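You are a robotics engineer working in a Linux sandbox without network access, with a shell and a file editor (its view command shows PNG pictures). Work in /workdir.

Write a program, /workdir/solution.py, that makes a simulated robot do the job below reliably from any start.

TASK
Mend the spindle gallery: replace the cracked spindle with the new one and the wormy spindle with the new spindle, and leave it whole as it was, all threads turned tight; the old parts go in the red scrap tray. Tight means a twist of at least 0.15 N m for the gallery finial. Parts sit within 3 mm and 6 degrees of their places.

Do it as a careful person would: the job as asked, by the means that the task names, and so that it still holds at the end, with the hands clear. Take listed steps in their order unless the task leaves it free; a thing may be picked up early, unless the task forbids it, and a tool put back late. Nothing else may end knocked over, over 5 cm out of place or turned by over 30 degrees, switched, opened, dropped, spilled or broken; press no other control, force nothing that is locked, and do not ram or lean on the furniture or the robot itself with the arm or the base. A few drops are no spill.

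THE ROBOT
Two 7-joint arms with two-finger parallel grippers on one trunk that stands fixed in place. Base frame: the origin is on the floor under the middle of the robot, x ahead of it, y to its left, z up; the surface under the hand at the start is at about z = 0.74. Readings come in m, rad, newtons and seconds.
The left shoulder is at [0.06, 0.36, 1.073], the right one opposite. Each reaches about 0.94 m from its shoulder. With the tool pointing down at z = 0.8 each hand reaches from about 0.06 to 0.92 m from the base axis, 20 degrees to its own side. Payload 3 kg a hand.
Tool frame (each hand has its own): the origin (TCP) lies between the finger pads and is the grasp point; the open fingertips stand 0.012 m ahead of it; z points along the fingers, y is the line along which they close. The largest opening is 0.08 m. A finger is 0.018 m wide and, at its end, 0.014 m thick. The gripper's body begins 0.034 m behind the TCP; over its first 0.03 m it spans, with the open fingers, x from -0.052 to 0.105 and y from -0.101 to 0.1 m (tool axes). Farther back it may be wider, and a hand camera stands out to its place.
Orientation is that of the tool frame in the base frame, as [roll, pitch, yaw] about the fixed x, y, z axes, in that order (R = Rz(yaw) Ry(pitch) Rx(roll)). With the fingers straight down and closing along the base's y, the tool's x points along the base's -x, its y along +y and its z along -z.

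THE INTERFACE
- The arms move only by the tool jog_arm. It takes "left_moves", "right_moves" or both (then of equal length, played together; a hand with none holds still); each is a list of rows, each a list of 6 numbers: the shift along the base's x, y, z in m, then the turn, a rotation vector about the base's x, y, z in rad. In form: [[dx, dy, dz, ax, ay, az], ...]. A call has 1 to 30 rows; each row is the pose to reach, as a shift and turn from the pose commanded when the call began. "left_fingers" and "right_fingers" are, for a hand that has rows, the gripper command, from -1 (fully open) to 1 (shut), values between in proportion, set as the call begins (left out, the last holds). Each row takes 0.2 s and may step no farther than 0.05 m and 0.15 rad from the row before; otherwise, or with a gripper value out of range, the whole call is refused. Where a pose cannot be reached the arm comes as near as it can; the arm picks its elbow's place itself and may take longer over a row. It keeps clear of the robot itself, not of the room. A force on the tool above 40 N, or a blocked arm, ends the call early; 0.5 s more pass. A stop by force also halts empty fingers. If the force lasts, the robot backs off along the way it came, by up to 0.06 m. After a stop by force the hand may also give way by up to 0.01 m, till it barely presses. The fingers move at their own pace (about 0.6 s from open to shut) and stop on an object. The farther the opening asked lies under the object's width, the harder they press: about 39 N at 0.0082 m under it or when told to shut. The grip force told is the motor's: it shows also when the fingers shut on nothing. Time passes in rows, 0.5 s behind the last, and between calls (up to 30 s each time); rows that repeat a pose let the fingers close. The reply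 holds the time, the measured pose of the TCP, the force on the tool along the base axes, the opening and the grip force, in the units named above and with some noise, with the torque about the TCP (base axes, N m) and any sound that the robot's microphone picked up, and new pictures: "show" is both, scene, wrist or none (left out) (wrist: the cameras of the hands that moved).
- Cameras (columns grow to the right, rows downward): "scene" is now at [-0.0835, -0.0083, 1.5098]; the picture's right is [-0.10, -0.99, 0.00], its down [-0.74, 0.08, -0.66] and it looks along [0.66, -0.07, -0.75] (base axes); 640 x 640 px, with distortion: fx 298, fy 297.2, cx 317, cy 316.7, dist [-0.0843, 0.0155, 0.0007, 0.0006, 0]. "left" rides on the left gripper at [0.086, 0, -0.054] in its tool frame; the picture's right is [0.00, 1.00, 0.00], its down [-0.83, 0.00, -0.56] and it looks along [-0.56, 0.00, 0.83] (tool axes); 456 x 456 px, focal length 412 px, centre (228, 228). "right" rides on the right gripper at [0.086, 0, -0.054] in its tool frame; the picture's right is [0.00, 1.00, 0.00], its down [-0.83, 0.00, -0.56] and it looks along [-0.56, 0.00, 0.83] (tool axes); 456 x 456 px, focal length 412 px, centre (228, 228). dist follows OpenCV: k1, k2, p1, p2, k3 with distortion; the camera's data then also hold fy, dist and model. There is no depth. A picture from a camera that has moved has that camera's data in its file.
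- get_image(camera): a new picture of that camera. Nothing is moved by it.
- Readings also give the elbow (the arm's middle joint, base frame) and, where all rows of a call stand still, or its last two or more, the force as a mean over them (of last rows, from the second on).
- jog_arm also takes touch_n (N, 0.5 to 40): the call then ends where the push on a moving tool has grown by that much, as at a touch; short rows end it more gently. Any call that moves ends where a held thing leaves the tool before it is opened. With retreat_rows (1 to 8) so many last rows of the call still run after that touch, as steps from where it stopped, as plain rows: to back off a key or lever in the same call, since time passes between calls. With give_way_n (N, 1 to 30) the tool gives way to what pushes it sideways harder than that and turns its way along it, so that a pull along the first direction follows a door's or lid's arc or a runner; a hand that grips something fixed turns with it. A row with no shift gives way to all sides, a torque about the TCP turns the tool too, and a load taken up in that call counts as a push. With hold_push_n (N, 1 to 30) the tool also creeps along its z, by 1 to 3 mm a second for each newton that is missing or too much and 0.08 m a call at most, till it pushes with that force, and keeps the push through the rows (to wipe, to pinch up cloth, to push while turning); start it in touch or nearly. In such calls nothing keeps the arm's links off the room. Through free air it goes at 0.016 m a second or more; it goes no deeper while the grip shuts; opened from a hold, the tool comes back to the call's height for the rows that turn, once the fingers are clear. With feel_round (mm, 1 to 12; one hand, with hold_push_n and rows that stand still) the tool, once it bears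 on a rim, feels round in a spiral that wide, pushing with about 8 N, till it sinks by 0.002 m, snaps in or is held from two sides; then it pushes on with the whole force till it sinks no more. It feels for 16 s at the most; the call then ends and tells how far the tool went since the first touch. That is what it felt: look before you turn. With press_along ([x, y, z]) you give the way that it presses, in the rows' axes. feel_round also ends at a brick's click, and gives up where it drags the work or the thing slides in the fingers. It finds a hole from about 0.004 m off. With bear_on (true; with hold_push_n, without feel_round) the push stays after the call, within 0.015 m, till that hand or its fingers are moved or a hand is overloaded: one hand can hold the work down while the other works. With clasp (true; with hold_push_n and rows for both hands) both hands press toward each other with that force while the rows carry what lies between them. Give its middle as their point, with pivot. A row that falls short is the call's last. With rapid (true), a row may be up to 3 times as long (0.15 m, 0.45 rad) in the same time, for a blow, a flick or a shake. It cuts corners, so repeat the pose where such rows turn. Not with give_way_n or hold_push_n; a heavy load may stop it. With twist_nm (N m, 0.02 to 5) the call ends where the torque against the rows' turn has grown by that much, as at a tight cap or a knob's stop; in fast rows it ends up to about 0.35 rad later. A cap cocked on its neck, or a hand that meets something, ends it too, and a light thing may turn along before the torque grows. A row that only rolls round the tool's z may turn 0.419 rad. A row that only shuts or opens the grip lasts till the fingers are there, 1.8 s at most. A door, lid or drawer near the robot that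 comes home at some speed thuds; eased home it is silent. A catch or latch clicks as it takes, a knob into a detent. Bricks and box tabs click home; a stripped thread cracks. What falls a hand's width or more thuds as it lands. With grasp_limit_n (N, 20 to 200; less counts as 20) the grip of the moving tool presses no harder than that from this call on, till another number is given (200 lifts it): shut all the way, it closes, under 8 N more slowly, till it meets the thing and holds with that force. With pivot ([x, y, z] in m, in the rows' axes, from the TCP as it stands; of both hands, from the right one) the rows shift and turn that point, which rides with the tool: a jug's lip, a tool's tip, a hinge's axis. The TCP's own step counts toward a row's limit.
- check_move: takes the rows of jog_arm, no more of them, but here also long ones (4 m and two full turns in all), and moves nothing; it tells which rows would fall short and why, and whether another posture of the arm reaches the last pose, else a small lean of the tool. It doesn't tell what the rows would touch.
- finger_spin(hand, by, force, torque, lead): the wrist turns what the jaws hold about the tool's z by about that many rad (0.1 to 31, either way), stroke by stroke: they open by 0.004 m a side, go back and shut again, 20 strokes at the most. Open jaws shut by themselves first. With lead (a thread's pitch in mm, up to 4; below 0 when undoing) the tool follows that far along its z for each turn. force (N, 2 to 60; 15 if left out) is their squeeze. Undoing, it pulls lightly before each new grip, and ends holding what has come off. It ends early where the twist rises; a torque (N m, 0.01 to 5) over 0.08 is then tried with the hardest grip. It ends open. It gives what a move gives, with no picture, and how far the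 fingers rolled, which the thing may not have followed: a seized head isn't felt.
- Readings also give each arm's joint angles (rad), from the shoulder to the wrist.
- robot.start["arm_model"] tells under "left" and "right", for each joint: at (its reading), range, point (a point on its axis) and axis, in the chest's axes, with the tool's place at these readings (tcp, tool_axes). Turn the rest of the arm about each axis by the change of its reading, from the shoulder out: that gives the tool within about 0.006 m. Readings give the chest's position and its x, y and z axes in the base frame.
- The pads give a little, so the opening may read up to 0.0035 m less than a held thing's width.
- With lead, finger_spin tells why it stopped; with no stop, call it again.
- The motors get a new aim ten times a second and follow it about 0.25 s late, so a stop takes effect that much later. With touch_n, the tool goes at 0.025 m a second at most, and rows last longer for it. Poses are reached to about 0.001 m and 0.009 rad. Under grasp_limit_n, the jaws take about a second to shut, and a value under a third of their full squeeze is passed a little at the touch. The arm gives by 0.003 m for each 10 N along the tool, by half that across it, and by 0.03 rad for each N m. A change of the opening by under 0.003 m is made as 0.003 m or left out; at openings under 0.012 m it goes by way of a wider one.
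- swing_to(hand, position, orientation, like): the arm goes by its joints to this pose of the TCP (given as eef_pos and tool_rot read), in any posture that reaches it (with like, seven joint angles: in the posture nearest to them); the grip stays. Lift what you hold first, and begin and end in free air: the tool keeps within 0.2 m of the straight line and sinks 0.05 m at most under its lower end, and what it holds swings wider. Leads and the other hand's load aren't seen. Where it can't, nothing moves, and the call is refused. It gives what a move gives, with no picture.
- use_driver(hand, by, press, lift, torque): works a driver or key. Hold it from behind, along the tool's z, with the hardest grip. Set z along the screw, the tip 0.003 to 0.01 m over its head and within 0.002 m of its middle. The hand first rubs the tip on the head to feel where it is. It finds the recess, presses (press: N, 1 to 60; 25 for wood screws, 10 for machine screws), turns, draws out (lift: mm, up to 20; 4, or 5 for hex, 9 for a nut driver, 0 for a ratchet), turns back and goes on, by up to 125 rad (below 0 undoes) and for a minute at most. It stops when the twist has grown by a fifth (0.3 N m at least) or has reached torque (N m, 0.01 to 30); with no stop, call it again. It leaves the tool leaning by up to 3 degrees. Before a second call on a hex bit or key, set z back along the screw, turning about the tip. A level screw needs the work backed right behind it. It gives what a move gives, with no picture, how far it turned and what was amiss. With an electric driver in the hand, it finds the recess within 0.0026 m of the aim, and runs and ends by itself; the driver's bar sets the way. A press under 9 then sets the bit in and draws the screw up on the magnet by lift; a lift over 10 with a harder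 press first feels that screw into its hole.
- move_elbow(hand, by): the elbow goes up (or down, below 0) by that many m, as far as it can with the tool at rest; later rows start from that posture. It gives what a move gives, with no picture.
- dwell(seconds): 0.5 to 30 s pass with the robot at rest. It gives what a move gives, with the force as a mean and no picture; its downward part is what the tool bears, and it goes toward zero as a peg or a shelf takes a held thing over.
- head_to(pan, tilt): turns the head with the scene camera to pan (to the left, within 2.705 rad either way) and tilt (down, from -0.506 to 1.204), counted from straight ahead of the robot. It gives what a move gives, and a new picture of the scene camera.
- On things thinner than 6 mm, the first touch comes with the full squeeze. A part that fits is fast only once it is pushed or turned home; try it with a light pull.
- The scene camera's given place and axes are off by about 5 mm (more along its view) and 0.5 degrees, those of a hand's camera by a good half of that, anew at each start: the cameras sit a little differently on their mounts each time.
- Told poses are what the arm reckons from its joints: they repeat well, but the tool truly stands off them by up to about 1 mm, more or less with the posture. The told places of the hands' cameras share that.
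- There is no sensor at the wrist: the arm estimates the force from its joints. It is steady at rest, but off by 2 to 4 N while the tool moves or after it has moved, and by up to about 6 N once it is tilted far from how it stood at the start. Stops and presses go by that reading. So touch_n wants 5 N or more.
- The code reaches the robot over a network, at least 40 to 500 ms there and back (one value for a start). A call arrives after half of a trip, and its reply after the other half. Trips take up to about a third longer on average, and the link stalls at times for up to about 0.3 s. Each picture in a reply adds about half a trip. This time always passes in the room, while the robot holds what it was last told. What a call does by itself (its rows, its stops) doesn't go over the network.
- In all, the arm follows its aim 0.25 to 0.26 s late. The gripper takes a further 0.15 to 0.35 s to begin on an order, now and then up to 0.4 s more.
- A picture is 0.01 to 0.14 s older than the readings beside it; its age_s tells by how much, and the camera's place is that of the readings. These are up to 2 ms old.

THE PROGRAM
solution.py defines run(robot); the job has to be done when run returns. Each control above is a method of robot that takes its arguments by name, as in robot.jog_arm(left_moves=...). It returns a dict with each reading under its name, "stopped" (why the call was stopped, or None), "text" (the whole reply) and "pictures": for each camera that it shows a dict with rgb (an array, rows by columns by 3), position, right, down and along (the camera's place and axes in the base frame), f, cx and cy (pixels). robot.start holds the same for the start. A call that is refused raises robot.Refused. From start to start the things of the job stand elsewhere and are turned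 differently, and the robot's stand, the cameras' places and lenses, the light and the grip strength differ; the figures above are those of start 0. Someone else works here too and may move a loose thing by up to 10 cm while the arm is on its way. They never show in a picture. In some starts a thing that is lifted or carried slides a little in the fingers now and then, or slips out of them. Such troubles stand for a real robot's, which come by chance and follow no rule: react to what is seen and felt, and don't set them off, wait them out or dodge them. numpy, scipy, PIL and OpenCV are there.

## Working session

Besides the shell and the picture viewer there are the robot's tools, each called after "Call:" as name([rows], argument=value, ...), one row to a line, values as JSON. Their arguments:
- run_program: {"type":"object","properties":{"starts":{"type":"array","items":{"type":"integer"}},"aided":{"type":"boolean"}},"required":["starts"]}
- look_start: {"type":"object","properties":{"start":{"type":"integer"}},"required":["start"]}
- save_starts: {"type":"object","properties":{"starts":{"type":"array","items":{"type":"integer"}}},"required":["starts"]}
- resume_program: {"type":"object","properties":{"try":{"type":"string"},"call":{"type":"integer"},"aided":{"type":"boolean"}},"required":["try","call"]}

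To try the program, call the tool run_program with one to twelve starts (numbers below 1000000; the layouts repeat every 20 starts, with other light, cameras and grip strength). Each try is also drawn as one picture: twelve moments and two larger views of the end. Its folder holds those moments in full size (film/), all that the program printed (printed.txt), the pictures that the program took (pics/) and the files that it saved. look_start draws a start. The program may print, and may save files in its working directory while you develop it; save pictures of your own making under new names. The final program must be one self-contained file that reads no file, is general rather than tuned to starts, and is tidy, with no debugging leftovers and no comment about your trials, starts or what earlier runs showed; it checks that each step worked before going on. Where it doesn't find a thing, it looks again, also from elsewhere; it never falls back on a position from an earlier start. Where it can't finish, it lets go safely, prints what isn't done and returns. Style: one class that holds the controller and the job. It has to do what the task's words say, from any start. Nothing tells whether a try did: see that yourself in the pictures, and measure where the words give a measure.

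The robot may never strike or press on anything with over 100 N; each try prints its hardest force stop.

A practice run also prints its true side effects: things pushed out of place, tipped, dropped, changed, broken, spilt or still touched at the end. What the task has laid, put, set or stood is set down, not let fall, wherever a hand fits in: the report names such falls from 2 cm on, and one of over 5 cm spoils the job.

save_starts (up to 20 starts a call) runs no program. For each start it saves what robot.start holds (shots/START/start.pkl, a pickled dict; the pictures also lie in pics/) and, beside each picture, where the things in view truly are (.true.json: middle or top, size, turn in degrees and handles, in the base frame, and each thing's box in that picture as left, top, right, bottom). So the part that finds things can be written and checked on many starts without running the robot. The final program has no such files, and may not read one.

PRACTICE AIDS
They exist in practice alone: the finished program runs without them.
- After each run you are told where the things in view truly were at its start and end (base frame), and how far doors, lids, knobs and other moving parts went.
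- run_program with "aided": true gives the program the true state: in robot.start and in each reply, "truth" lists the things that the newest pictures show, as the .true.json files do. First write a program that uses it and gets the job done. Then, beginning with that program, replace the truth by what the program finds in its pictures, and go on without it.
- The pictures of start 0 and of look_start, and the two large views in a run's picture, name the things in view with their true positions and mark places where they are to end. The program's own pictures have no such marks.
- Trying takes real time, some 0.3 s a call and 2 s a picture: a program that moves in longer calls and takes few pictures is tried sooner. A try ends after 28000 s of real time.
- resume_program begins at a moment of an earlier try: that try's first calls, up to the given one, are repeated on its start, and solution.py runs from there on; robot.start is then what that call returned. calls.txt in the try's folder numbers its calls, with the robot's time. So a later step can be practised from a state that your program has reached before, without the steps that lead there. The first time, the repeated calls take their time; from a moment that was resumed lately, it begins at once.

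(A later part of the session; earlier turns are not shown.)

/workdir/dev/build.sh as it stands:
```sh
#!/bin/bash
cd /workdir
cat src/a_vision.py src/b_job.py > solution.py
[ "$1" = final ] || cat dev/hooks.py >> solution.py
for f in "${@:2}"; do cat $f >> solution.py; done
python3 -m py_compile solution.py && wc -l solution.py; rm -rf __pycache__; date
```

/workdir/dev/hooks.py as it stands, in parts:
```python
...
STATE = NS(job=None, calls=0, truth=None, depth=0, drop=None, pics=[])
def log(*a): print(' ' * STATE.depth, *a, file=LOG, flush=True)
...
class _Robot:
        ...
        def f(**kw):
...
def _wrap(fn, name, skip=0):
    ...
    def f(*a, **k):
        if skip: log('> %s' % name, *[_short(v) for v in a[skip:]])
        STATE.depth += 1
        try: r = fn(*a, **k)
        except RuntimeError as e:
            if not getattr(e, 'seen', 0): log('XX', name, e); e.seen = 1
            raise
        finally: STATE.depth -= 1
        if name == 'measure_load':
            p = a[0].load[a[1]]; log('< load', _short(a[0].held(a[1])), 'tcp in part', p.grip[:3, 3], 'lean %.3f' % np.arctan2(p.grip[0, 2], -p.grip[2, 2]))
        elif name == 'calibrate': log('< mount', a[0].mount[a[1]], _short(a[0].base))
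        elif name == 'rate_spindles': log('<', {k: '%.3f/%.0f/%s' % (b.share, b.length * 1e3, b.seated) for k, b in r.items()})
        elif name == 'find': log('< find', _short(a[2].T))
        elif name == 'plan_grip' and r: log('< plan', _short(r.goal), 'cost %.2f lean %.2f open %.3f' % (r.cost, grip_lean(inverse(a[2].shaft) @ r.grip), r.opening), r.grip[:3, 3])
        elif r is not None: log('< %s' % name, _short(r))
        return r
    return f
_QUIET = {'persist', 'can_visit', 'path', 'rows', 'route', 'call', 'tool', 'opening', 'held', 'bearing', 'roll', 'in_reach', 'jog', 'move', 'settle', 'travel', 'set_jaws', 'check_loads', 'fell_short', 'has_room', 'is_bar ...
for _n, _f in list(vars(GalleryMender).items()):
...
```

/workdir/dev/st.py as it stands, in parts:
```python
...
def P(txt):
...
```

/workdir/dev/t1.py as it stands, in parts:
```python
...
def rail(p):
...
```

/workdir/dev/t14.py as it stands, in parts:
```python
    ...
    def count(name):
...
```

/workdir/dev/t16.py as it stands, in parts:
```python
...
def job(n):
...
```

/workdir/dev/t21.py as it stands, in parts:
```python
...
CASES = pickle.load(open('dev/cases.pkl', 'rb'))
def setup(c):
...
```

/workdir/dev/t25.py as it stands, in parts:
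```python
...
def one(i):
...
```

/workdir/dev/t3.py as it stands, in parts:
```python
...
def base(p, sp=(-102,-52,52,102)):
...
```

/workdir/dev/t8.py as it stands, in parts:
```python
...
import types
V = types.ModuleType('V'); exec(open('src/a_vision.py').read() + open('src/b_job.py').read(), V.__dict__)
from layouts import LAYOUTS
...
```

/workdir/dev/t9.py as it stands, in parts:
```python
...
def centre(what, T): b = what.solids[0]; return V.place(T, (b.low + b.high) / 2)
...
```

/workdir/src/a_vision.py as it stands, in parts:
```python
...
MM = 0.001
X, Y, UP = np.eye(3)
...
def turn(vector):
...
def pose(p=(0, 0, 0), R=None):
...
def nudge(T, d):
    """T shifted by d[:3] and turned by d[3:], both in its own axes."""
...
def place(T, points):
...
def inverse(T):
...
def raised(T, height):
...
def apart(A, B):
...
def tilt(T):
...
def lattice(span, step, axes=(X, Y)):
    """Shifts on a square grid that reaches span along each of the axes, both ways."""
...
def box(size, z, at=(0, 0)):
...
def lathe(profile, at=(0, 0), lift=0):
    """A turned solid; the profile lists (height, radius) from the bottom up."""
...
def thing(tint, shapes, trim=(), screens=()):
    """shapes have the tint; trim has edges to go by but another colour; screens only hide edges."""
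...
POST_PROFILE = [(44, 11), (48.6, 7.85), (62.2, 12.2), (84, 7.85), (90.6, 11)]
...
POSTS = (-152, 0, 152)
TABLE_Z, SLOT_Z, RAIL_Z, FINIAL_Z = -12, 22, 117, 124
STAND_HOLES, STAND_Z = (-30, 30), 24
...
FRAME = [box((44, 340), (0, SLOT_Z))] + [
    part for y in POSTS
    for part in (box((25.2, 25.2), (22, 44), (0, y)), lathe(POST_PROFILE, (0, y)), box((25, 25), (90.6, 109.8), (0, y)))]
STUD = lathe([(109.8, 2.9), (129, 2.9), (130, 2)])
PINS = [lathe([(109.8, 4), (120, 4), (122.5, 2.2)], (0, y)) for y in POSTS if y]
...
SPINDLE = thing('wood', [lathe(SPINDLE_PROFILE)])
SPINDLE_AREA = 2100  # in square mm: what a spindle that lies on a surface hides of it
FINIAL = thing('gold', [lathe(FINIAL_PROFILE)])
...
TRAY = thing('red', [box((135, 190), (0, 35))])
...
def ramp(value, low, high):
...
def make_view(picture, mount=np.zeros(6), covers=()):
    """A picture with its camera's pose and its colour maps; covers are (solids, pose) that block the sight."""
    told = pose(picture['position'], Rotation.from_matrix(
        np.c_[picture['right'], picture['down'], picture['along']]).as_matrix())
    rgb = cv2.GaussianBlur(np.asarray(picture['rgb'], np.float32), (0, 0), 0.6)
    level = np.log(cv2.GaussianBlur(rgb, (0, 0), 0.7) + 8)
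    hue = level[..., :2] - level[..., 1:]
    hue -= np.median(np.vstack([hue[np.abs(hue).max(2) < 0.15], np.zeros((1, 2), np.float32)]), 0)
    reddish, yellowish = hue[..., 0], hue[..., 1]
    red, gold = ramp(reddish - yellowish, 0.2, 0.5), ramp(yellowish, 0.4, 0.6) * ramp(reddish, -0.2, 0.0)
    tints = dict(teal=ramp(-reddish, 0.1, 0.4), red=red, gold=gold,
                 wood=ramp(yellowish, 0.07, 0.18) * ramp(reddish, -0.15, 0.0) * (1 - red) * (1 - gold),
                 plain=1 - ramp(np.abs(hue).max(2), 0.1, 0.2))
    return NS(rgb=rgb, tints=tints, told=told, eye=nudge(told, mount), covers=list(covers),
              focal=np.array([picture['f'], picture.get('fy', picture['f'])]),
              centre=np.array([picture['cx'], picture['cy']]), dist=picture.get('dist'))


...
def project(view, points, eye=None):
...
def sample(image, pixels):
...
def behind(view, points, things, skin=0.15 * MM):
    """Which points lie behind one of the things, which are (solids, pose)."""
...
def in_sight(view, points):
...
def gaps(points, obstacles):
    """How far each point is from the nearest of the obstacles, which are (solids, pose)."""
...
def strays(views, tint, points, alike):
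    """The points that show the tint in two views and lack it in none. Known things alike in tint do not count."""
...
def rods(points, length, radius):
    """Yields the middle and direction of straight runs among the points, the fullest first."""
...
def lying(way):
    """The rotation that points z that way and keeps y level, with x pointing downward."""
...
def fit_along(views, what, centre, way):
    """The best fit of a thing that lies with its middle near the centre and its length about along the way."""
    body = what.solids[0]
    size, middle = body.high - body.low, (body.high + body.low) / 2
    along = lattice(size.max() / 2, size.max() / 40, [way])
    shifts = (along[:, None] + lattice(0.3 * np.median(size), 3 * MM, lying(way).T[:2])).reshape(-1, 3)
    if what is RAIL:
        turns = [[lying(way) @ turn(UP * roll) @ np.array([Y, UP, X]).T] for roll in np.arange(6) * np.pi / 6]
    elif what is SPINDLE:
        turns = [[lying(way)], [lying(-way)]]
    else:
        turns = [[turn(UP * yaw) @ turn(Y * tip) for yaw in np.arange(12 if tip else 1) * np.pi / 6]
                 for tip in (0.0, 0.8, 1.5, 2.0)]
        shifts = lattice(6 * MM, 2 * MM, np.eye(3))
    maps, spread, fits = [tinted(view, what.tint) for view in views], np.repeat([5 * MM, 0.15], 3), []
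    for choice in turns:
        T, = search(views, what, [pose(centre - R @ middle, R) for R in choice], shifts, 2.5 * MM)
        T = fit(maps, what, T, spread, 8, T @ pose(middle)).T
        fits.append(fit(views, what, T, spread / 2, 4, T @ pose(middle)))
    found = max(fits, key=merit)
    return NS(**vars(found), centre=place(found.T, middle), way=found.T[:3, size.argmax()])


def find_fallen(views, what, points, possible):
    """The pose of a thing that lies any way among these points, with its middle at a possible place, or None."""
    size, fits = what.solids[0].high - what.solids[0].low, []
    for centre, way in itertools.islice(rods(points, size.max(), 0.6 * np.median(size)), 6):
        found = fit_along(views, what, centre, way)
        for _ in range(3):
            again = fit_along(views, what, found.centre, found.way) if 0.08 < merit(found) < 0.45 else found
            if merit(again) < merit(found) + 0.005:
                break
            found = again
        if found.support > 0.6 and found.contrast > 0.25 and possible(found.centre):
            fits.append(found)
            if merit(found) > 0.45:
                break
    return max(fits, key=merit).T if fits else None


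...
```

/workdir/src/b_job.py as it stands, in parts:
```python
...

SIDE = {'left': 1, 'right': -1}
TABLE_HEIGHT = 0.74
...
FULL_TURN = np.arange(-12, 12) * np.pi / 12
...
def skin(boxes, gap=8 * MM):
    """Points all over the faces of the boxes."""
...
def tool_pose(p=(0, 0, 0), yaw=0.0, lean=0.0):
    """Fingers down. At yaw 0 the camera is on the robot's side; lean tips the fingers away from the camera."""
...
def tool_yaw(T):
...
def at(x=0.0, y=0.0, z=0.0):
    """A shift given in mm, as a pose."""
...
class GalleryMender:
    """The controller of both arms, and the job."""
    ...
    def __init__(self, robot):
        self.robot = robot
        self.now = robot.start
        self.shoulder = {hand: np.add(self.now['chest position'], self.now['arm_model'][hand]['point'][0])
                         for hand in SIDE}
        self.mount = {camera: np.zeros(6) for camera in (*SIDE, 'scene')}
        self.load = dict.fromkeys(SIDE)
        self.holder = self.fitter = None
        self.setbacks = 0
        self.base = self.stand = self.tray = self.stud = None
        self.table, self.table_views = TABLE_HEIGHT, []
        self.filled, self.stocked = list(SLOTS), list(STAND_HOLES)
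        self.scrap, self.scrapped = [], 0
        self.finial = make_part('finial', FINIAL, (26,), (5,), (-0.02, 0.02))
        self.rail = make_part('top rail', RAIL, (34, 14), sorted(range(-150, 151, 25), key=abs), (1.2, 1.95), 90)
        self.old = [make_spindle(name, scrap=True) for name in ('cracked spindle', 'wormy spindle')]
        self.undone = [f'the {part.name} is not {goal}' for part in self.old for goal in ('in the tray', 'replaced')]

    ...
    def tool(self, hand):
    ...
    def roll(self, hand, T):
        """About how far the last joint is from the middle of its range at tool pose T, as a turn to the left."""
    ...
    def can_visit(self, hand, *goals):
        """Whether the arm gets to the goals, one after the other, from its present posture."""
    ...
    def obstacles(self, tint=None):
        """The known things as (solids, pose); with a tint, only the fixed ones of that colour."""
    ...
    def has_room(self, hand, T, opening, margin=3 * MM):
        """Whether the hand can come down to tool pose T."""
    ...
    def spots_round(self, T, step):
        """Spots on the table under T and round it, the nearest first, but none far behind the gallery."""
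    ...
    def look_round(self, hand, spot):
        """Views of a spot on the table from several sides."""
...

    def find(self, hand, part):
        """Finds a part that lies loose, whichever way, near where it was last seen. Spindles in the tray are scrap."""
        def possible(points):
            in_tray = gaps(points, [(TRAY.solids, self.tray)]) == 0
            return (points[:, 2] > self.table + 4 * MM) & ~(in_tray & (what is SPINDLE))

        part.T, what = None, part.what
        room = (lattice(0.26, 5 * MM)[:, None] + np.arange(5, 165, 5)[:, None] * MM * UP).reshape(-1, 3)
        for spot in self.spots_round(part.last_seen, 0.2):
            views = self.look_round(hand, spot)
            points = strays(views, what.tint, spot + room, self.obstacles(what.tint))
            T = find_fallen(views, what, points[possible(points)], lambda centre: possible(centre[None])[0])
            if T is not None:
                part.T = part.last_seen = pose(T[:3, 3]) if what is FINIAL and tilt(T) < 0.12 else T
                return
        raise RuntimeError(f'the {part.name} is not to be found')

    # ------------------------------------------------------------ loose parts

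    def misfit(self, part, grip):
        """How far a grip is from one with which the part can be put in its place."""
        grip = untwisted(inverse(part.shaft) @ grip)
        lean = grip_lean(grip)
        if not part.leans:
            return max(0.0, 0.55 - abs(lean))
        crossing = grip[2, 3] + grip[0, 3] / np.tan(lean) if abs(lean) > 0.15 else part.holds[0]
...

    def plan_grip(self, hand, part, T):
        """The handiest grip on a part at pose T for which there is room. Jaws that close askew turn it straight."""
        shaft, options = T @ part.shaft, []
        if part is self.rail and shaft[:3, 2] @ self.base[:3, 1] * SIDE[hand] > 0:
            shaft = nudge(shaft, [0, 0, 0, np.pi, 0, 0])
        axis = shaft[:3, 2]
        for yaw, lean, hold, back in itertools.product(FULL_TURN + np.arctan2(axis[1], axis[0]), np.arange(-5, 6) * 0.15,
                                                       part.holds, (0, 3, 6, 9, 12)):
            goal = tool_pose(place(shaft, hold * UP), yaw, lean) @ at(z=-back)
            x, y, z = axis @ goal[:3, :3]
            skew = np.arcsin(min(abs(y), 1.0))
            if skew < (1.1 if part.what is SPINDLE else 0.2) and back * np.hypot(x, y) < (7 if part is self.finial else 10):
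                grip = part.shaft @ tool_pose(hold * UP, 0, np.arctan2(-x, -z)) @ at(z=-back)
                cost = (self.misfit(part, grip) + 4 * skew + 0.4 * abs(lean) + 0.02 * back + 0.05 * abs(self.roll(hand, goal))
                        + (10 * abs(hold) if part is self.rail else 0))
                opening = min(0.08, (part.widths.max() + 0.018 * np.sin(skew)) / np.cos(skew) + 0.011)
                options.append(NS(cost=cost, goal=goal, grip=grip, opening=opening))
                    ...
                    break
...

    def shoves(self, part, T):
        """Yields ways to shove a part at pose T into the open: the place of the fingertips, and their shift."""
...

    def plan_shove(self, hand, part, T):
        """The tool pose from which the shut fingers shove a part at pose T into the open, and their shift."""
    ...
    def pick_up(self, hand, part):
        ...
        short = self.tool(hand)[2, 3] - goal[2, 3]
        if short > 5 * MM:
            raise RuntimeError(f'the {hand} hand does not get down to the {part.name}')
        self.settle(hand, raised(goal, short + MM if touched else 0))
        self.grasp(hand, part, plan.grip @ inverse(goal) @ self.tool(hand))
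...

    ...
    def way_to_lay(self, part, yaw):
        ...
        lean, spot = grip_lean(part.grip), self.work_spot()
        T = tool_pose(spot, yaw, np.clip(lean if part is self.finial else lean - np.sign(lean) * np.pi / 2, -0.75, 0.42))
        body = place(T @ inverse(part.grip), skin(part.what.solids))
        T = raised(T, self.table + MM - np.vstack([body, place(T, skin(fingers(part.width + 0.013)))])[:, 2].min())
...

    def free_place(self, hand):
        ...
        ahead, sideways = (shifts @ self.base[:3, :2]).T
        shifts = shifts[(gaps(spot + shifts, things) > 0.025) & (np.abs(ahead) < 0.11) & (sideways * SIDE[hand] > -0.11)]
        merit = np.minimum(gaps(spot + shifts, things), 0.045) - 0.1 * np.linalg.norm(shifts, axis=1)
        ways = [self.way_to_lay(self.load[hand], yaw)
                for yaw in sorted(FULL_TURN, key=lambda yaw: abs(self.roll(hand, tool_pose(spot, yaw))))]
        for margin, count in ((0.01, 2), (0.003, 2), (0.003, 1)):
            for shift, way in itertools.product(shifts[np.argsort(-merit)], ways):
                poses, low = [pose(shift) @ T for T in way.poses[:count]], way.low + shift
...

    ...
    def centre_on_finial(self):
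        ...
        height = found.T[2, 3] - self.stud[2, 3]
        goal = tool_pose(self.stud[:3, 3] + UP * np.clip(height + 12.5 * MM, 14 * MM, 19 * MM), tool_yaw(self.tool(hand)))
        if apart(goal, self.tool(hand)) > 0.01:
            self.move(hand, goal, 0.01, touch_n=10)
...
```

View /workdir/pics/x.png

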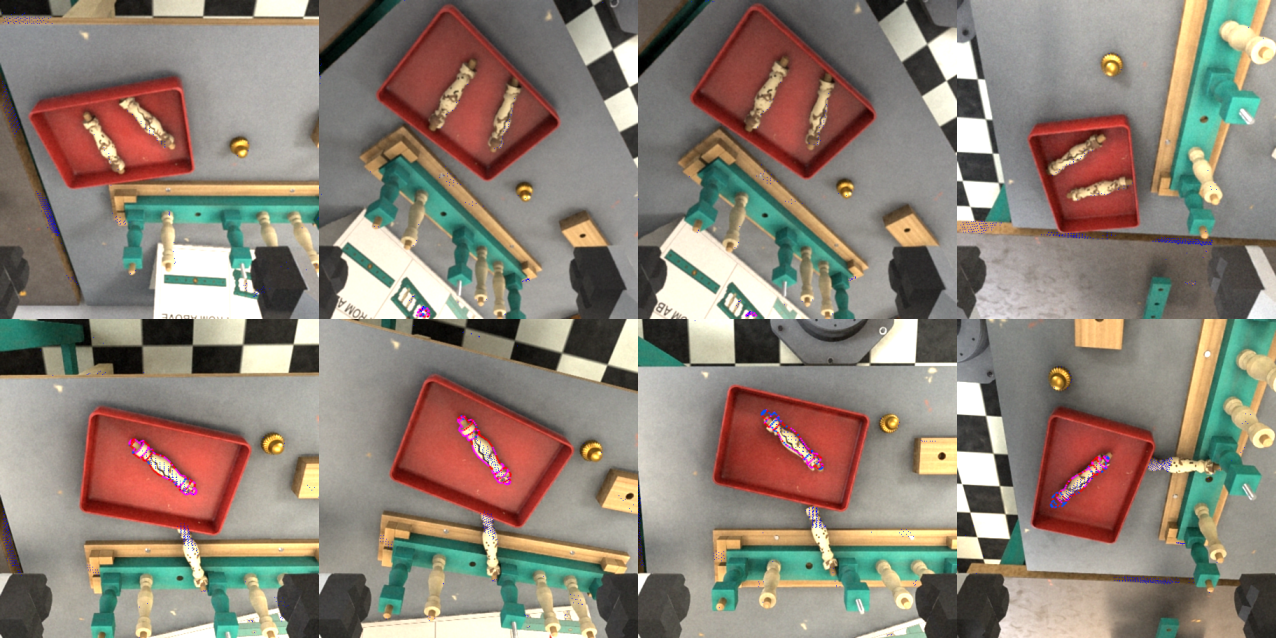

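```bash
cd /workdir && cat > dev/t26.py <<'EOF'
exec(open('dev/t21.py').read().split("def one")[0])
seen = set()
for i, c in enumerate(CASES):
    key = c['run'].split('_')[1]
    if key in seen: continue
    seen.add(key); j, views = setup(c); A, B, C, D = [], [], [], []
    for v in views:
        v.covers = v.covers[:1]
        lv = np.log(cv2.GaussianBlur(v.rgb, (0, 0), 0.7) + 8); hue = lv[..., :2] - lv[..., 1:]
        hue -= np.median(hue[np.abs(hue).max(2) < 0.15], 0); h = hue.sum(2)
        def take(out, pts, things=()):
            ok = V.in_sight(v, pts) & ~V.behind(v, pts, things); out += V.sample(h, V.project(v, pts[ok])).tolist()
        take(A, V.place(j.base, np.array([[x, y, 0.3] for x in (-40, -35, -30) for y in range(-140, 140, 4)]) * MM), j.obstacles())
        for y in j.filled: take(B, V.place(j.base, np.array([[x, y + d, z + 22] for x in (0,) for d in (-3, 0, 3) for z in range(26, 56, 2)]) * MM), j.obstacles('teal'))
        for x in c['loose']: take(C, x[1] + V.lattice(0.005, 0.001))
        take(D, V.place(j.stand, np.array([[x, y, 24.3] for x in (-20, -15, 15, 20) for y in range(-50, 50, 4)]) * MM), j.obstacles())
    q = lambda a: np.percentile(a, [10, 50, 90]).round(2) if len(a) else None
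    print(key, 'board', q(A), 'stand', q(D), 'standing', q(B), 'loose', q(C))
EOF
python3 dev/t26.py
```

```text
start60 board [0.5  0.53 0.57] stand [0.53 0.56 0.6 ] standing [0.31 0.36 0.42] loose [0.3  0.33 0.41]
start61 board [0.48 0.5  0.54] stand [0.51 0.54 0.58] standing [0.3  0.33 0.36] loose [0.27 0.32 0.42]
start63 board [0.46 0.55 0.59] stand [0.54 0.58 0.61] standing [0.25 0.29 0.4 ] loose [0.29 0.33 0.37]
start64 board [0.41 0.45 0.49] stand [0.55 0.59 0.64] standing [0.31 0.41 0.5 ] loose [0.29 0.34 0.44]
start67 board [0.51 0.54 0.58] stand [0.54 0.56 0.62] standing [0.29 0.33 0.37] loose [0.33 0.37 0.48]
start68 board [0.45 0.49 0.53] stand [0.53 0.55 0.57] standing [0.31 0.4  0.43] loose None
start69 board [0.51 0.55 0.82] stand [0.53 0.57 0.6 ] standing [0.27 0.31 0.35] loose [0.31 0.33 0.38]
start70 board [0.46 0.49 0.53] stand [0.52 0.55 0.59] standing [0.32 0.36 0.4 ] loose [0.3  0.32 0.37]
start33 board [0.49 0.52 0.55] stand [0.52 0.56 0.58] standing [0.32 0.34 0.36] loose [0.32 0.35 0.39]
start37 board [0.49 0.52 0.55] stand [0.52 0.56 0.59] standing [0.32 0.35 0.38] loose [0.31 0.34 0.4 ]
start41 board [0.47 0.52 0.56] stand None standing [0.33 0.34 0.36] loose [0.3  0.34 0.49]
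start47 board [0.47 0.5  0.53] stand [0.51 0.54 0.57] standing [0.3  0.33 0.36] loose [0.3  0.33 0.38]
start51 board [0.51 0.53 0.56] stand [0.52 0.56 0.58] standing [0.27 0.33 0.36] loose [0.29 0.32 0.39]
start53 board [0.54 0.58 0.62] stand [0.53 0.57 0.6 ] standing [0.35 0.39 0.43] loose [0.34 0.37 0.5 ]
start58 board [0.44 0.47 0.51] stand [0.52 0.55 0.57] standing [0.27 0.35 0.4 ] loose [0.31 0.34 0.47]
start59 board [0.46 0.49 0.52] stand [0.5  0.54 0.57] standing [0.3  0.32 0.35] loose [0.3  0.32 0.34]
start62 board [0.46 0.49 0.53] stand [0.51 0.54 0.58] standing [0.31 0.41 0.45] loose [0.29 0.36 0.49]
start65 board [0.46 0.5  0.54] stand [0.56 0.58 0.63] standing [0.25 0.41 0.45] loose [0.29 0.32 0.39]
start66 board [0.41 0.43 0.47] stand None standing [0.23 0.26 0.3 ] loose [0.22 0.24 0.3 ]
start39 board [0.49 0.56 0.59] stand [0.52 0.57 0.65] standing [0.37 0.42 0.45] loose [0.35 0.4  0.48]
start71 board [0.5  0.53 0.56] stand [0.54 0.57 0.6 ] standing [0.35 0.37 0.4 ] loose [0.34 0.35 0.37]
```

```bash
cd /workdir && python3 - <<'EOF'
s = open('src/a_vision.py').read()
old = s[s.index("    tints = dict(teal="):s.index("    return NS(rgb=rgb, tints")]
new = '''    wood = ramp(yellowish, 0.07, 0.18) * ramp(reddish, -0.15, 0.0) * (1 - red) * (1 - gold)
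    tints = dict(teal=ramp(-reddish, 0.1, 0.4), red=red, gold=gold, plain=1 - ramp(np.abs(hue).max(2), 0.1, 0.2),
                 wood=wood, pale=wood * (1 - ramp(reddish + yellowish, 0.4, 0.48)))
'''
s = s.replace(old, new)
s = s.replace("elif what is SPINDLE:\n        turns = [[lying(way)], [lying(-way)]]\n    else:\n        turns = [[turn(UP * yaw) @ turn(Y * tip) for yaw in np.arange(12 if tip else 1) * np.pi / 6]\n                 for tip in (0.0, 0.8, 1.5, 2.0)]\n        shifts = lattice(6 * MM, 2 * MM, np.eye(3))\n",
 "elif what is FINIAL:\n        turns = [[turn(UP * yaw) @ turn(Y * tip) for yaw in np.arange(12 if tip else 1) * np.pi / 6]\n                 for tip in (0.0, 0.8, 1.5, 2.0)]\n        shifts = lattice(6 * MM, 2 * MM, np.eye(3))\n    else:\n        turns = [[lying(way)], [lying(-way)]]\n")
s = s.replace("SPINDLE_AREA =", "PALE_SPINDLE = thing('pale', SPINDLE.shapes)\nSPINDLE_AREA =")
open('src/a_vision.py', 'w').write(s)
s = open('src/b_job.py').read()
old = s[s.index('    def find(self'):s.index('    # ------------------------------------------------------------ loose parts')]
new = '''    def find(self, hand, part):
        """Finds a part that lies loose, whichever way, near where it was last seen. Spindles in the tray are scrap."""
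        part.T, looks, taken = None, [(part.what, self.obstacles(part.what.tint))], []
        if part.what is SPINDLE:
            standing = [(SPINDLE.solids, self.base @ at(0, y, SLOT_Z)) for y in self.filled]
            standing += [(SPINDLE.solids, self.stand @ at(0, y, STAND_Z)) for y in self.stocked]
            looks, taken = [(PALE_SPINDLE, standing), *looks][:LOOKS], [(TRAY.solids, self.tray), *standing]

        def possible(points):
            return (points[:, 2] > self.table + 4 * MM) & (gaps(points, taken) > 0)

        room = (lattice(0.26, 5 * MM)[:, None] + np.arange(5, 165, 5)[:, None] * MM * UP).reshape(-1, 3)
        for spot in self.spots_round(part.last_seen, 0.2):
            views = self.look_round(hand, spot)
            for what, alike in looks:
                T = find_fallen(views, what, strays(views, what.tint, spot + room, alike), possible)
                if T is not None:
                    part.T = part.last_seen = pose(T[:3, 3]) if what is FINIAL and tilt(T) < 0.12 else T
                    return
        raise RuntimeError(f'the {part.name} is not to be found')

'''
s = s.replace(old, new).replace("SIDE = {", "LOOKS = 1\nSIDE = {", 1)
open('src/b_job.py', 'w').write(s)
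s = open('src/a_vision.py').read()
s = s.replace("itertools.islice(rods(points, size.max(), 0.6 * np.median(size)), 6)", "itertools.islice(rods(points[possible(points)], size.max(), 0.6 * np.median(size)), 6)")
s = s.replace("and possible(found.centre):", "and possible(found.centre[None])[0]:")
open('src/a_vision.py', 'w').write(s)
EOF
time python3 dev/t25.py
```

```text
  0 GHOST d 202 019_start60 [ 0.679 -0.192  0.745] 8s
  9 GHOST d 211 019_start64 [0.589 0.058 0.748] 10s
 12 MISS 019_start67
 14 GHOST d 238 019_start67 [0.64  0.065 0.747] 13s
 15 GHOST d9000 019_start68 [0.516 0.016 0.796] 8s
 20 GHOST d 189 020_start60 [ 0.686 -0.054  0.77 ] 9s
 30 GHOST d 199 020_start63 [ 0.689 -0.129  0.776] 7s
 40 GHOST d9000 020_start68 [0.516 0.015 0.796] 5s
 46 GHOST d 222 020_start70 [ 0.663 -0.111  0.745] 4s
 68 GHOST d 292 021_start65 [0.811 0.08  0.744] 7s
 74 MISS 022_start39
 89 GHOST d 159 022_start64 [ 0.591 -0.008  0.746] 7s
 91 MISS 022_start64
 96 GHOST d9000 022_start68 [0.514 0.02  0.796] 6s
103 MISS 022_start71
109
real	5m7.747s
user	9m57.890s
sys	0m3.205s
```

```bash
cd /workdir && cat > dev/t27.py <<'EOF'
exec(open('dev/t25.py').read().split("if __name__")[0])
_fa = V.fit_along
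def two(i):
    got = []
    def fa(*a): r = _fa(*a); got.append(r); return r
    V.fit_along = fa; o = one(i); c = CASES[i]
    got.sort(key=lambda f: -f.support * (f.contrast > 0.25))
    return o + ' | ' + '; '.join('s%.2f c%.2f d%.0f' % (f.support, f.contrast, 1e3 * min([np.linalg.norm(x[1] - f.centre) for x in c['loose']] + [9])) for f in got[:3])
with Pool(2) as Pl: print(*Pl.map(two, list(map(int, sys.argv[1:]))), sep='\n')
EOF
python3 dev/t27.py 0 9 14 20 30 46 68 89 12 13 94
```

```text
  0 GHOST d 202 019_start60 [ 0.679 -0.192  0.745] 8s | s0.67 c0.32 d246; s0.64 c0.35 d202; s0.58 c0.40 d195
  9 GHOST d 211 019_start64 [0.589 0.058 0.748] 9s | s0.62 c0.46 d211; s0.55 c0.45 d282; s0.54 c0.28 d182
 14 GHOST d 238 019_start67 [0.64  0.065 0.747] 13s | s0.87 c0.50 d0; s0.86 c0.51 d0; s0.84 c0.51 d1
 20 GHOST d 189 020_start60 [ 0.686 -0.054  0.77 ] 9s | s0.70 c0.48 d189; s0.62 c0.35 d191; s0.60 c0.31 d203
 30 GHOST d 199 020_start63 [ 0.689 -0.129  0.776] 7s | s0.68 c0.27 d252; s0.61 c0.34 d199; s0.58 c0.31 d198
 46 GHOST d 222 020_start70 [ 0.663 -0.111  0.745] 5s | s0.62 c0.31 d223; s0.22 c0.22 d215; s0.33 c0.00 d166
 68 GHOST d 292 021_start65 [0.811 0.08  0.744] 7s | s0.64 c0.30 d292; s0.47 c0.37 d288; s0.39 c0.40 d166
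 89 GHOST d 159 022_start64 [ 0.591 -0.008  0.746] 7s | s0.65 c0.61 d160; s0.51 c0.32 d190; s0.50 c0.32 d191
 12 MISS 019_start67 | s0.89 c0.69 d1; s0.41 c0.38 d65; s0.40 c0.30 d47
 13 ok   d   2 019_start67 [ 0.628 -0.09   0.771] 1s | s0.85 c0.69 d2
 94 ok   d   1 022_start67 [ 0.628 -0.123  0.769] 7s | s0.83 c0.55 d1; s0.82 c0.54 d1; s0.82 c0.54 d1
```

```bash
cd /workdir && python3 - <<'EOF'
s = open('src/b_job.py').read()
old = s[s.index('    def find(self'):s.index('    # ------------------------------------------------------------ loose parts')]
new = '''    def find(self, hand, part):
        """Finds a part that lies loose, whichever way, near where it was last seen.

        A spindle in the tray is scrap and does not count. One on the wooden board is told by its paler hue.
        """
        part.T, looks, taken = None, [(part.what, self.obstacles(part.what.tint), 0.6)], []
        if part.what is SPINDLE:
            standing = [(SPINDLE.solids, self.base @ at(0, y, SLOT_Z)) for y in self.filled]
            standing += [(SPINDLE.solids, self.stand @ at(0, y, STAND_Z)) for y in self.stocked]
            looks, taken = [*looks, (PALE_SPINDLE, standing, 0.74)], [(TRAY.solids, self.tray), *standing]

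        def possible(points):
            return (points[:, 2] > self.table + 4 * MM) & (gaps(points, taken) > 0)

        room = (lattice(0.26, 5 * MM)[:, None] + np.arange(5, 165, 5)[:, None] * MM * UP).reshape(-1, 3)
        for spot in self.spots_round(part.last_seen, 0.2):
            views = self.look_round(hand, spot)
            for what, alike, support in looks:
                T = find_fallen(views, what, strays(views, what.tint, spot + room, alike), possible, support)
                if T is not None:
                    part.T = part.last_seen = pose(T[:3, 3]) if what is FINIAL and tilt(T) < 0.12 else T
                    return
        raise RuntimeError(f'the {part.name} is not to be found')

'''
s = s.replace(old, new).replace("LOOKS = 1\n", "")
open('src/b_job.py', 'w').write(s)
s = open('src/a_vision.py').read()
s = s.replace("def find_fallen(views, what, points, possible):", "def find_fallen(views, what, points, possible, support):").replace("if found.support > 0.6 and found.contrast", "if found.support > support and found.contrast")
open('src/a_vision.py', 'w').write(s)
EOF
python3 dev/t27.py 0 9 14 20 89 12 13 94 74 91 103 106 88 | cut -c1-70
cat > dev/t28.py <<'EOF'
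"""synthetic drops of the finial in front of the gallery"""
exec(open('dev/t16.py').read().split("def one")[0])
def one(seed):
    r = np.random.default_rng(seed); j = job(seed % 20); t = time.time(); part = j.finial; j.rail.home = r.random() < 0.5
    if j.rail.home: j.stocked = []
    for _ in range(1000):
        side = r.random() < 0.6
        c = np.array([r.uniform(-200, -50), r.uniform(-80, 100), -12 + 12.5 * side]) * MM
        T = j.base @ V.pose(c, V.turn(V.UP * r.uniform(-3.14, 3.14)) @ V.turn(V.Y * side * 2.0))
        if side: T = V.raised(T, 0.004)
        if V.gaps(V.place(T, V.skin(part.what.solids) * 0.8), j.obstacles() + [(V.TRAY.solids, j.tray)]).min() > 0: break
    loc = lambda P: (V.place(V.inverse(j.base), P[:3, 3]) * 1e3).round().astype(int)
    out = '%d %s %s tray gap %.0f: ' % (seed, loc(T), 'side' if side else 'up', 1e3 * V.gaps(T[:3, 3][None], [(V.TRAY.solids, j.tray)])[0])
    for k in range(4):
        p = j.plan_grip('right', part, T)
        if p: return 'ok ' + out + 'grip cost %.1f %.0fs' % (p.cost, time.time() - t)
        try: a, b = j.plan_shove('right', part, T)
        except RuntimeError: return 'NO ' + out + '%.0fs' % (time.time() - t)
        out += 'shove %s ' % (b * 1e3).round()[:2]; T = V.pose(b * (1 - 0.008 / np.linalg.norm(b))) @ T
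    return 'NO ' + out
if __name__ == '__main__':
    with Pool(2) as Pl: out = Pl.map(one, range(int(sys.argv[1])), 1)
    print(*[o for o in out if 'shove' in o or 'NO' in o], sep='\n'); print(sum(o.startswith('ok') for o in out), len(out))
EOF
time python3 dev/t28.py 60
```

```text
  0 ok   019_start60 | s0.67 c0.32 d246; s0.64 c0.35 d202; s0.58 c0.40
  9 ok   019_start64 | s0.62 c0.46 d211; s0.55 c0.45 d282; s0.54 c0.28
 14 GHOST d 238 019_start67 [0.64  0.065 0.747] 26s | s0.87 c0.50 d0; 
 20 ok   020_start60 | s0.70 c0.48 d189; s0.62 c0.35 d191; s0.60 c0.31
 89 ok   022_start64 | s0.65 c0.61 d160; s0.53 c0.26 d292; s0.53 c0.42
 12 MISS 019_start67 | s0.89 c0.69 d1; s0.89 c0.94 d1; s0.63 c0.77 d86
 13 ok   d   2 019_start67 [ 0.628 -0.09   0.771] 13s | s0.85 c0.69 d2
 94 ok   d   1 022_start67 [ 0.628 -0.123  0.769] 1s | s0.82 c0.58 d1
 74 ok   d   2 022_start39 [0.545 0.071 0.752] 9s | s0.77 c0.47 d2; s0
 91 ok   d   2 022_start64 [0.407 0.113 0.751] 8s | s0.93 c0.40 d2; s0
103 ok   d   1 022_start71 [ 0.545 -0.083  0.75 ] 3s | s0.75 c0.69 d1;
106 ok   d   2 022_start71 [ 0.55  -0.093  0.749] 3s | s0.78 c0.68 d2;
 88 ok   022_start63 | s0.56 c0.33 d201; s0.55 c0.33 d201; s0.50 c0.25
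NO 3 [-80  25   4] side tray gap 37: shove [-26.  45.] shove [-14.  25.] 2s
ok 9 [-110   60    4] side tray gap 124: shove [  0. -49.] shove [-51. -29.] grip cost 1.9 4s
ok 16 [-69  74   4] side tray gap 103: shove [-18. -31.] grip cost 2.0 1s
NO 17 [-136   30    4] side tray gap 10: shove [39.  0.] 1s
NO 20 [-182   14    4] side tray gap 23: 34s
NO 23 [-106   54  -12] up tray gap 17: shove [  0. -29.] 10s
ok 24 [-114   11    4] side tray gap 39: shove [-46.  26.] grip cost 1.9 1s
ok 25 [-85  85   4] side tray gap 92: shove [-51. -29.] grip cost 2.0 1s
ok 29 [-122  -32    4] side tray gap 36: shove [-24.  42.] grip cost 1.9 1s
ok 31 [-99   5   4] side tray gap 34: shove [-59.  -0.] grip cost 1.9 1s
ok 35 [-60  90   4] side tray gap 181: shove [-48.  -0.] shove [-42. -24.] shove [-24. -42.] grip cost 1.7 2s
NO 36 [-66  -7   4] side tray gap 32: shove [-53.  -0.] shove [-19.  -0.] 24s
NO 42 [-71  46   4] side tray gap 43: shove [-10.  -0.] shove [-16.  -9.] shove [-23.  -0.] 2s
NO 43 [-87 -33   4] side tray gap 18: shove [-14.  25.] 6s
NO 47 [-170   74    4] side tray gap 53: shove [ 13. -23.] shove [ 26. -15.] shove [12. -7.] shove [ 29. -16.] 
NO 57 [-74 -19   4] side tray gap 31: shove [-29.  51.] shove [-5.  9.] shove [-7. 13.] shove [-5.  8.] 
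51 60
real	0m55.447s
user	1m45.600s
sys	0m1.489s
```

```bash
cd /workdir && python3 - <<'EOF'
s = open('src/b_job.py').read()
old = s[s.index('    def plan_grip(self'):s.index('    def shoves(self')]
new = '''    def grips(self, hand, part, T):
        """Yields the ways to grip a part at pose T, with their cost. Jaws that close askew turn it straight."""
        shaft = T @ part.shaft
        if part is self.rail and shaft[:3, 2] @ self.base[:3, 1] * SIDE[hand] > 0:
            shaft = nudge(shaft, [0, 0, 0, np.pi, 0, 0])
        axis = shaft[:3, 2]
        yaws, leans = FULL_TURN + np.arctan2(axis[1], axis[0]), np.arange(-5, 6) * 0.15
        most_skew, most_off = 1.1 if part.what is SPINDLE else 0.2, 7 if part is self.finial else 10
        for yaw, lean, hold, back in itertools.product(yaws, leans, part.holds, (0, 3, 6, 9, 12)):
            goal = tool_pose(place(shaft, hold * UP), yaw, lean) @ at(z=-back)
            x, y, z = axis @ goal[:3, :3]
            skew = np.arcsin(min(abs(y), 1.0))
            if skew < most_skew and back * np.hypot(x, y) < most_off:
                grip = part.shaft @ tool_pose(hold * UP, 0, np.arctan2(-x, -z)) @ at(z=-back)
                blocked = any(apart(goal, B) < 0.015 and abs(goal[:3, 1] @ B[:3, 1]) > 0.9 for B in self.blocked)
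                cost = (self.misfit(part, grip) + 4 * skew + 0.4 * abs(lean) + 0.02 * back + 3 * blocked
                        + 0.05 * abs(self.roll(hand, goal)) + (10 * abs(hold) if part is self.rail else 0))
                opening = min(0.08, (part.widths.max() + 0.018 * np.sin(skew)) / np.cos(skew) + 0.011)
                yield NS(cost=cost, goal=goal, grip=grip, opening=opening)

    def plan_grip(self, hand, part, T):
        """The handiest grip on a part at pose T for which there is room, or None."""
        options = sorted(self.grips(hand, part, T), key=lambda option: option.cost)
        for margin, extra_cost in ((7 * MM, 0.5), (3 * MM, np.inf)):
            for option in options:
                if (option.cost <= options[0].cost + extra_cost
                        and self.has_room(hand, option.goal, option.opening, margin)
                        and self.can_visit(hand, option.goal)):
                    return option
        return None

'''
s = s.replace(old, new)
s = s.replace('''        if short > 5 * MM:
            raise''', '''        if short > 5 * MM:
            self.blocked.append(goal)
            raise''')
s = s.replace("        self.setbacks = 0\n", "        self.setbacks, self.blocked = 0, []\n")
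open('src/b_job.py', 'w').write(s)
EOF
sed -i "s/_QUIET = {'persist',/_QUIET = {'grips', 'persist',/" dev/hooks.py
sed -i "s/        elif name == 'find': log/        elif name == 'seek_tray': log('< scrap', [_short(T @ at(z=44)) for T in a[0].scrap])\n        elif name == 'seek': log('< seek', _short(r[0]))\n        elif name == 'find': log/" dev/hooks.py
cat > dev/x_old.py <<'EOF'

_persist = GalleryMender.persist
def _p(self, hand, step, *a):
    STATE.step = step.__name__ + (str(a[1]) if len(a) > 1 else '')
    return _persist(self, hand, step, *a)
GalleryMender.persist = _p
_run = run
def run(robot):
    rng = np.random.default_rng(int(np.asarray(robot.start['pictures']['scene']['rgb']).sum()))
    plan = {'scrap_spindle102': [rng.uniform(0.015, 0.1)], 'scrap_spindle-52': [rng.uniform(0.015, 0.2)]}
    print('plan', {str(k): round(v[0], 2) for k, v in plan.items()})
    STATE.drop = lambda part: plan.get(STATE.step)
    _run(robot)
EOF
awk 'length > 120 {print FILENAME": "FNR": "length}' src/*.py; dev/build.sh dev dev/x_old.py
```

```text
src/a_vision.py: 186: 121
src/b_job.py: 552: 121
src/b_job.py: 569: 121
src/b_job.py: 752: 122
1742 solution.py
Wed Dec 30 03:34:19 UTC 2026
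```

```bash
cd /workdir && python3 - <<'EOF'
s = open('src/b_job.py').read()
s = s.replace('''        T = tool_pose(spot, yaw, np.clip(lean if part is self.finial else lean - np.sign(lean) * np.pi / 2, -0.75, 0.42))
''', '''        lean -= 0 if part is self.finial else np.sign(lean) * np.pi / 2
        T = tool_pose(spot, yaw, np.clip(lean, -0.75, 0.42))
''')
s = s.replace('''        shifts = shifts[(gaps(spot + shifts, things) > 0.025) & (np.abs(ahead) < 0.11) & (sideways * SIDE[hand] > -0.11)]
        merit = np.minimum(gaps(spot + shifts, things), 0.045) - 0.1 * np.linalg.norm(shifts, axis=1)
''', '''        shifts = shifts[(np.abs(ahead) < 0.11) & (sideways * SIDE[hand] > -0.11)]
        shifts = shifts[gaps(spot + shifts, things) > 0.025]
        cost = 0.1 * np.linalg.norm(shifts, axis=1) - np.minimum(gaps(spot + shifts, things), 0.045)
''').replace("shifts[np.argsort(-merit)]", "shifts[np.argsort(cost)]")
s = s.replace('''        goal = tool_pose(self.stud[:3, 3] + UP * np.clip(height + 12.5 * MM, 14 * MM, 19 * MM), tool_yaw(self.tool(hand)))
''', '''        centre = self.stud[:3, 3] + UP * np.clip(height + 12.5 * MM, 14 * MM, 19 * MM)
        goal = tool_pose(centre, tool_yaw(self.tool(hand)))
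''')
open('src/b_job.py', 'w').write(s)
s = open('src/a_vision.py').read()
s = s.replace('''    part for y in POSTS
    for part in (box((25.2, 25.2), (22, 44), (0, y)), lathe(POST_PROFILE, (0, y)), box((25, 25), (90.6, 109.8), (0, y)))]
''', '''    part for xy in ((0, y) for y in POSTS)
    for part in (box((25.2, 25.2), (22, 44), xy), lathe(POST_PROFILE, xy), box((25, 25), (90.6, 109.8), xy))]
''')
open('src/a_vision.py', 'w').write(s)
EOF
awk 'length > 120 {print FILENAME": "FNR": "length}' src/*.py; dev/build.sh dev dev/x_old.py; python3 -m pyflakes solution.py 2>&1 | head
```

```text
1745 solution.py
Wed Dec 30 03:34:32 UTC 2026
python3.13: No module named pyflakes
```

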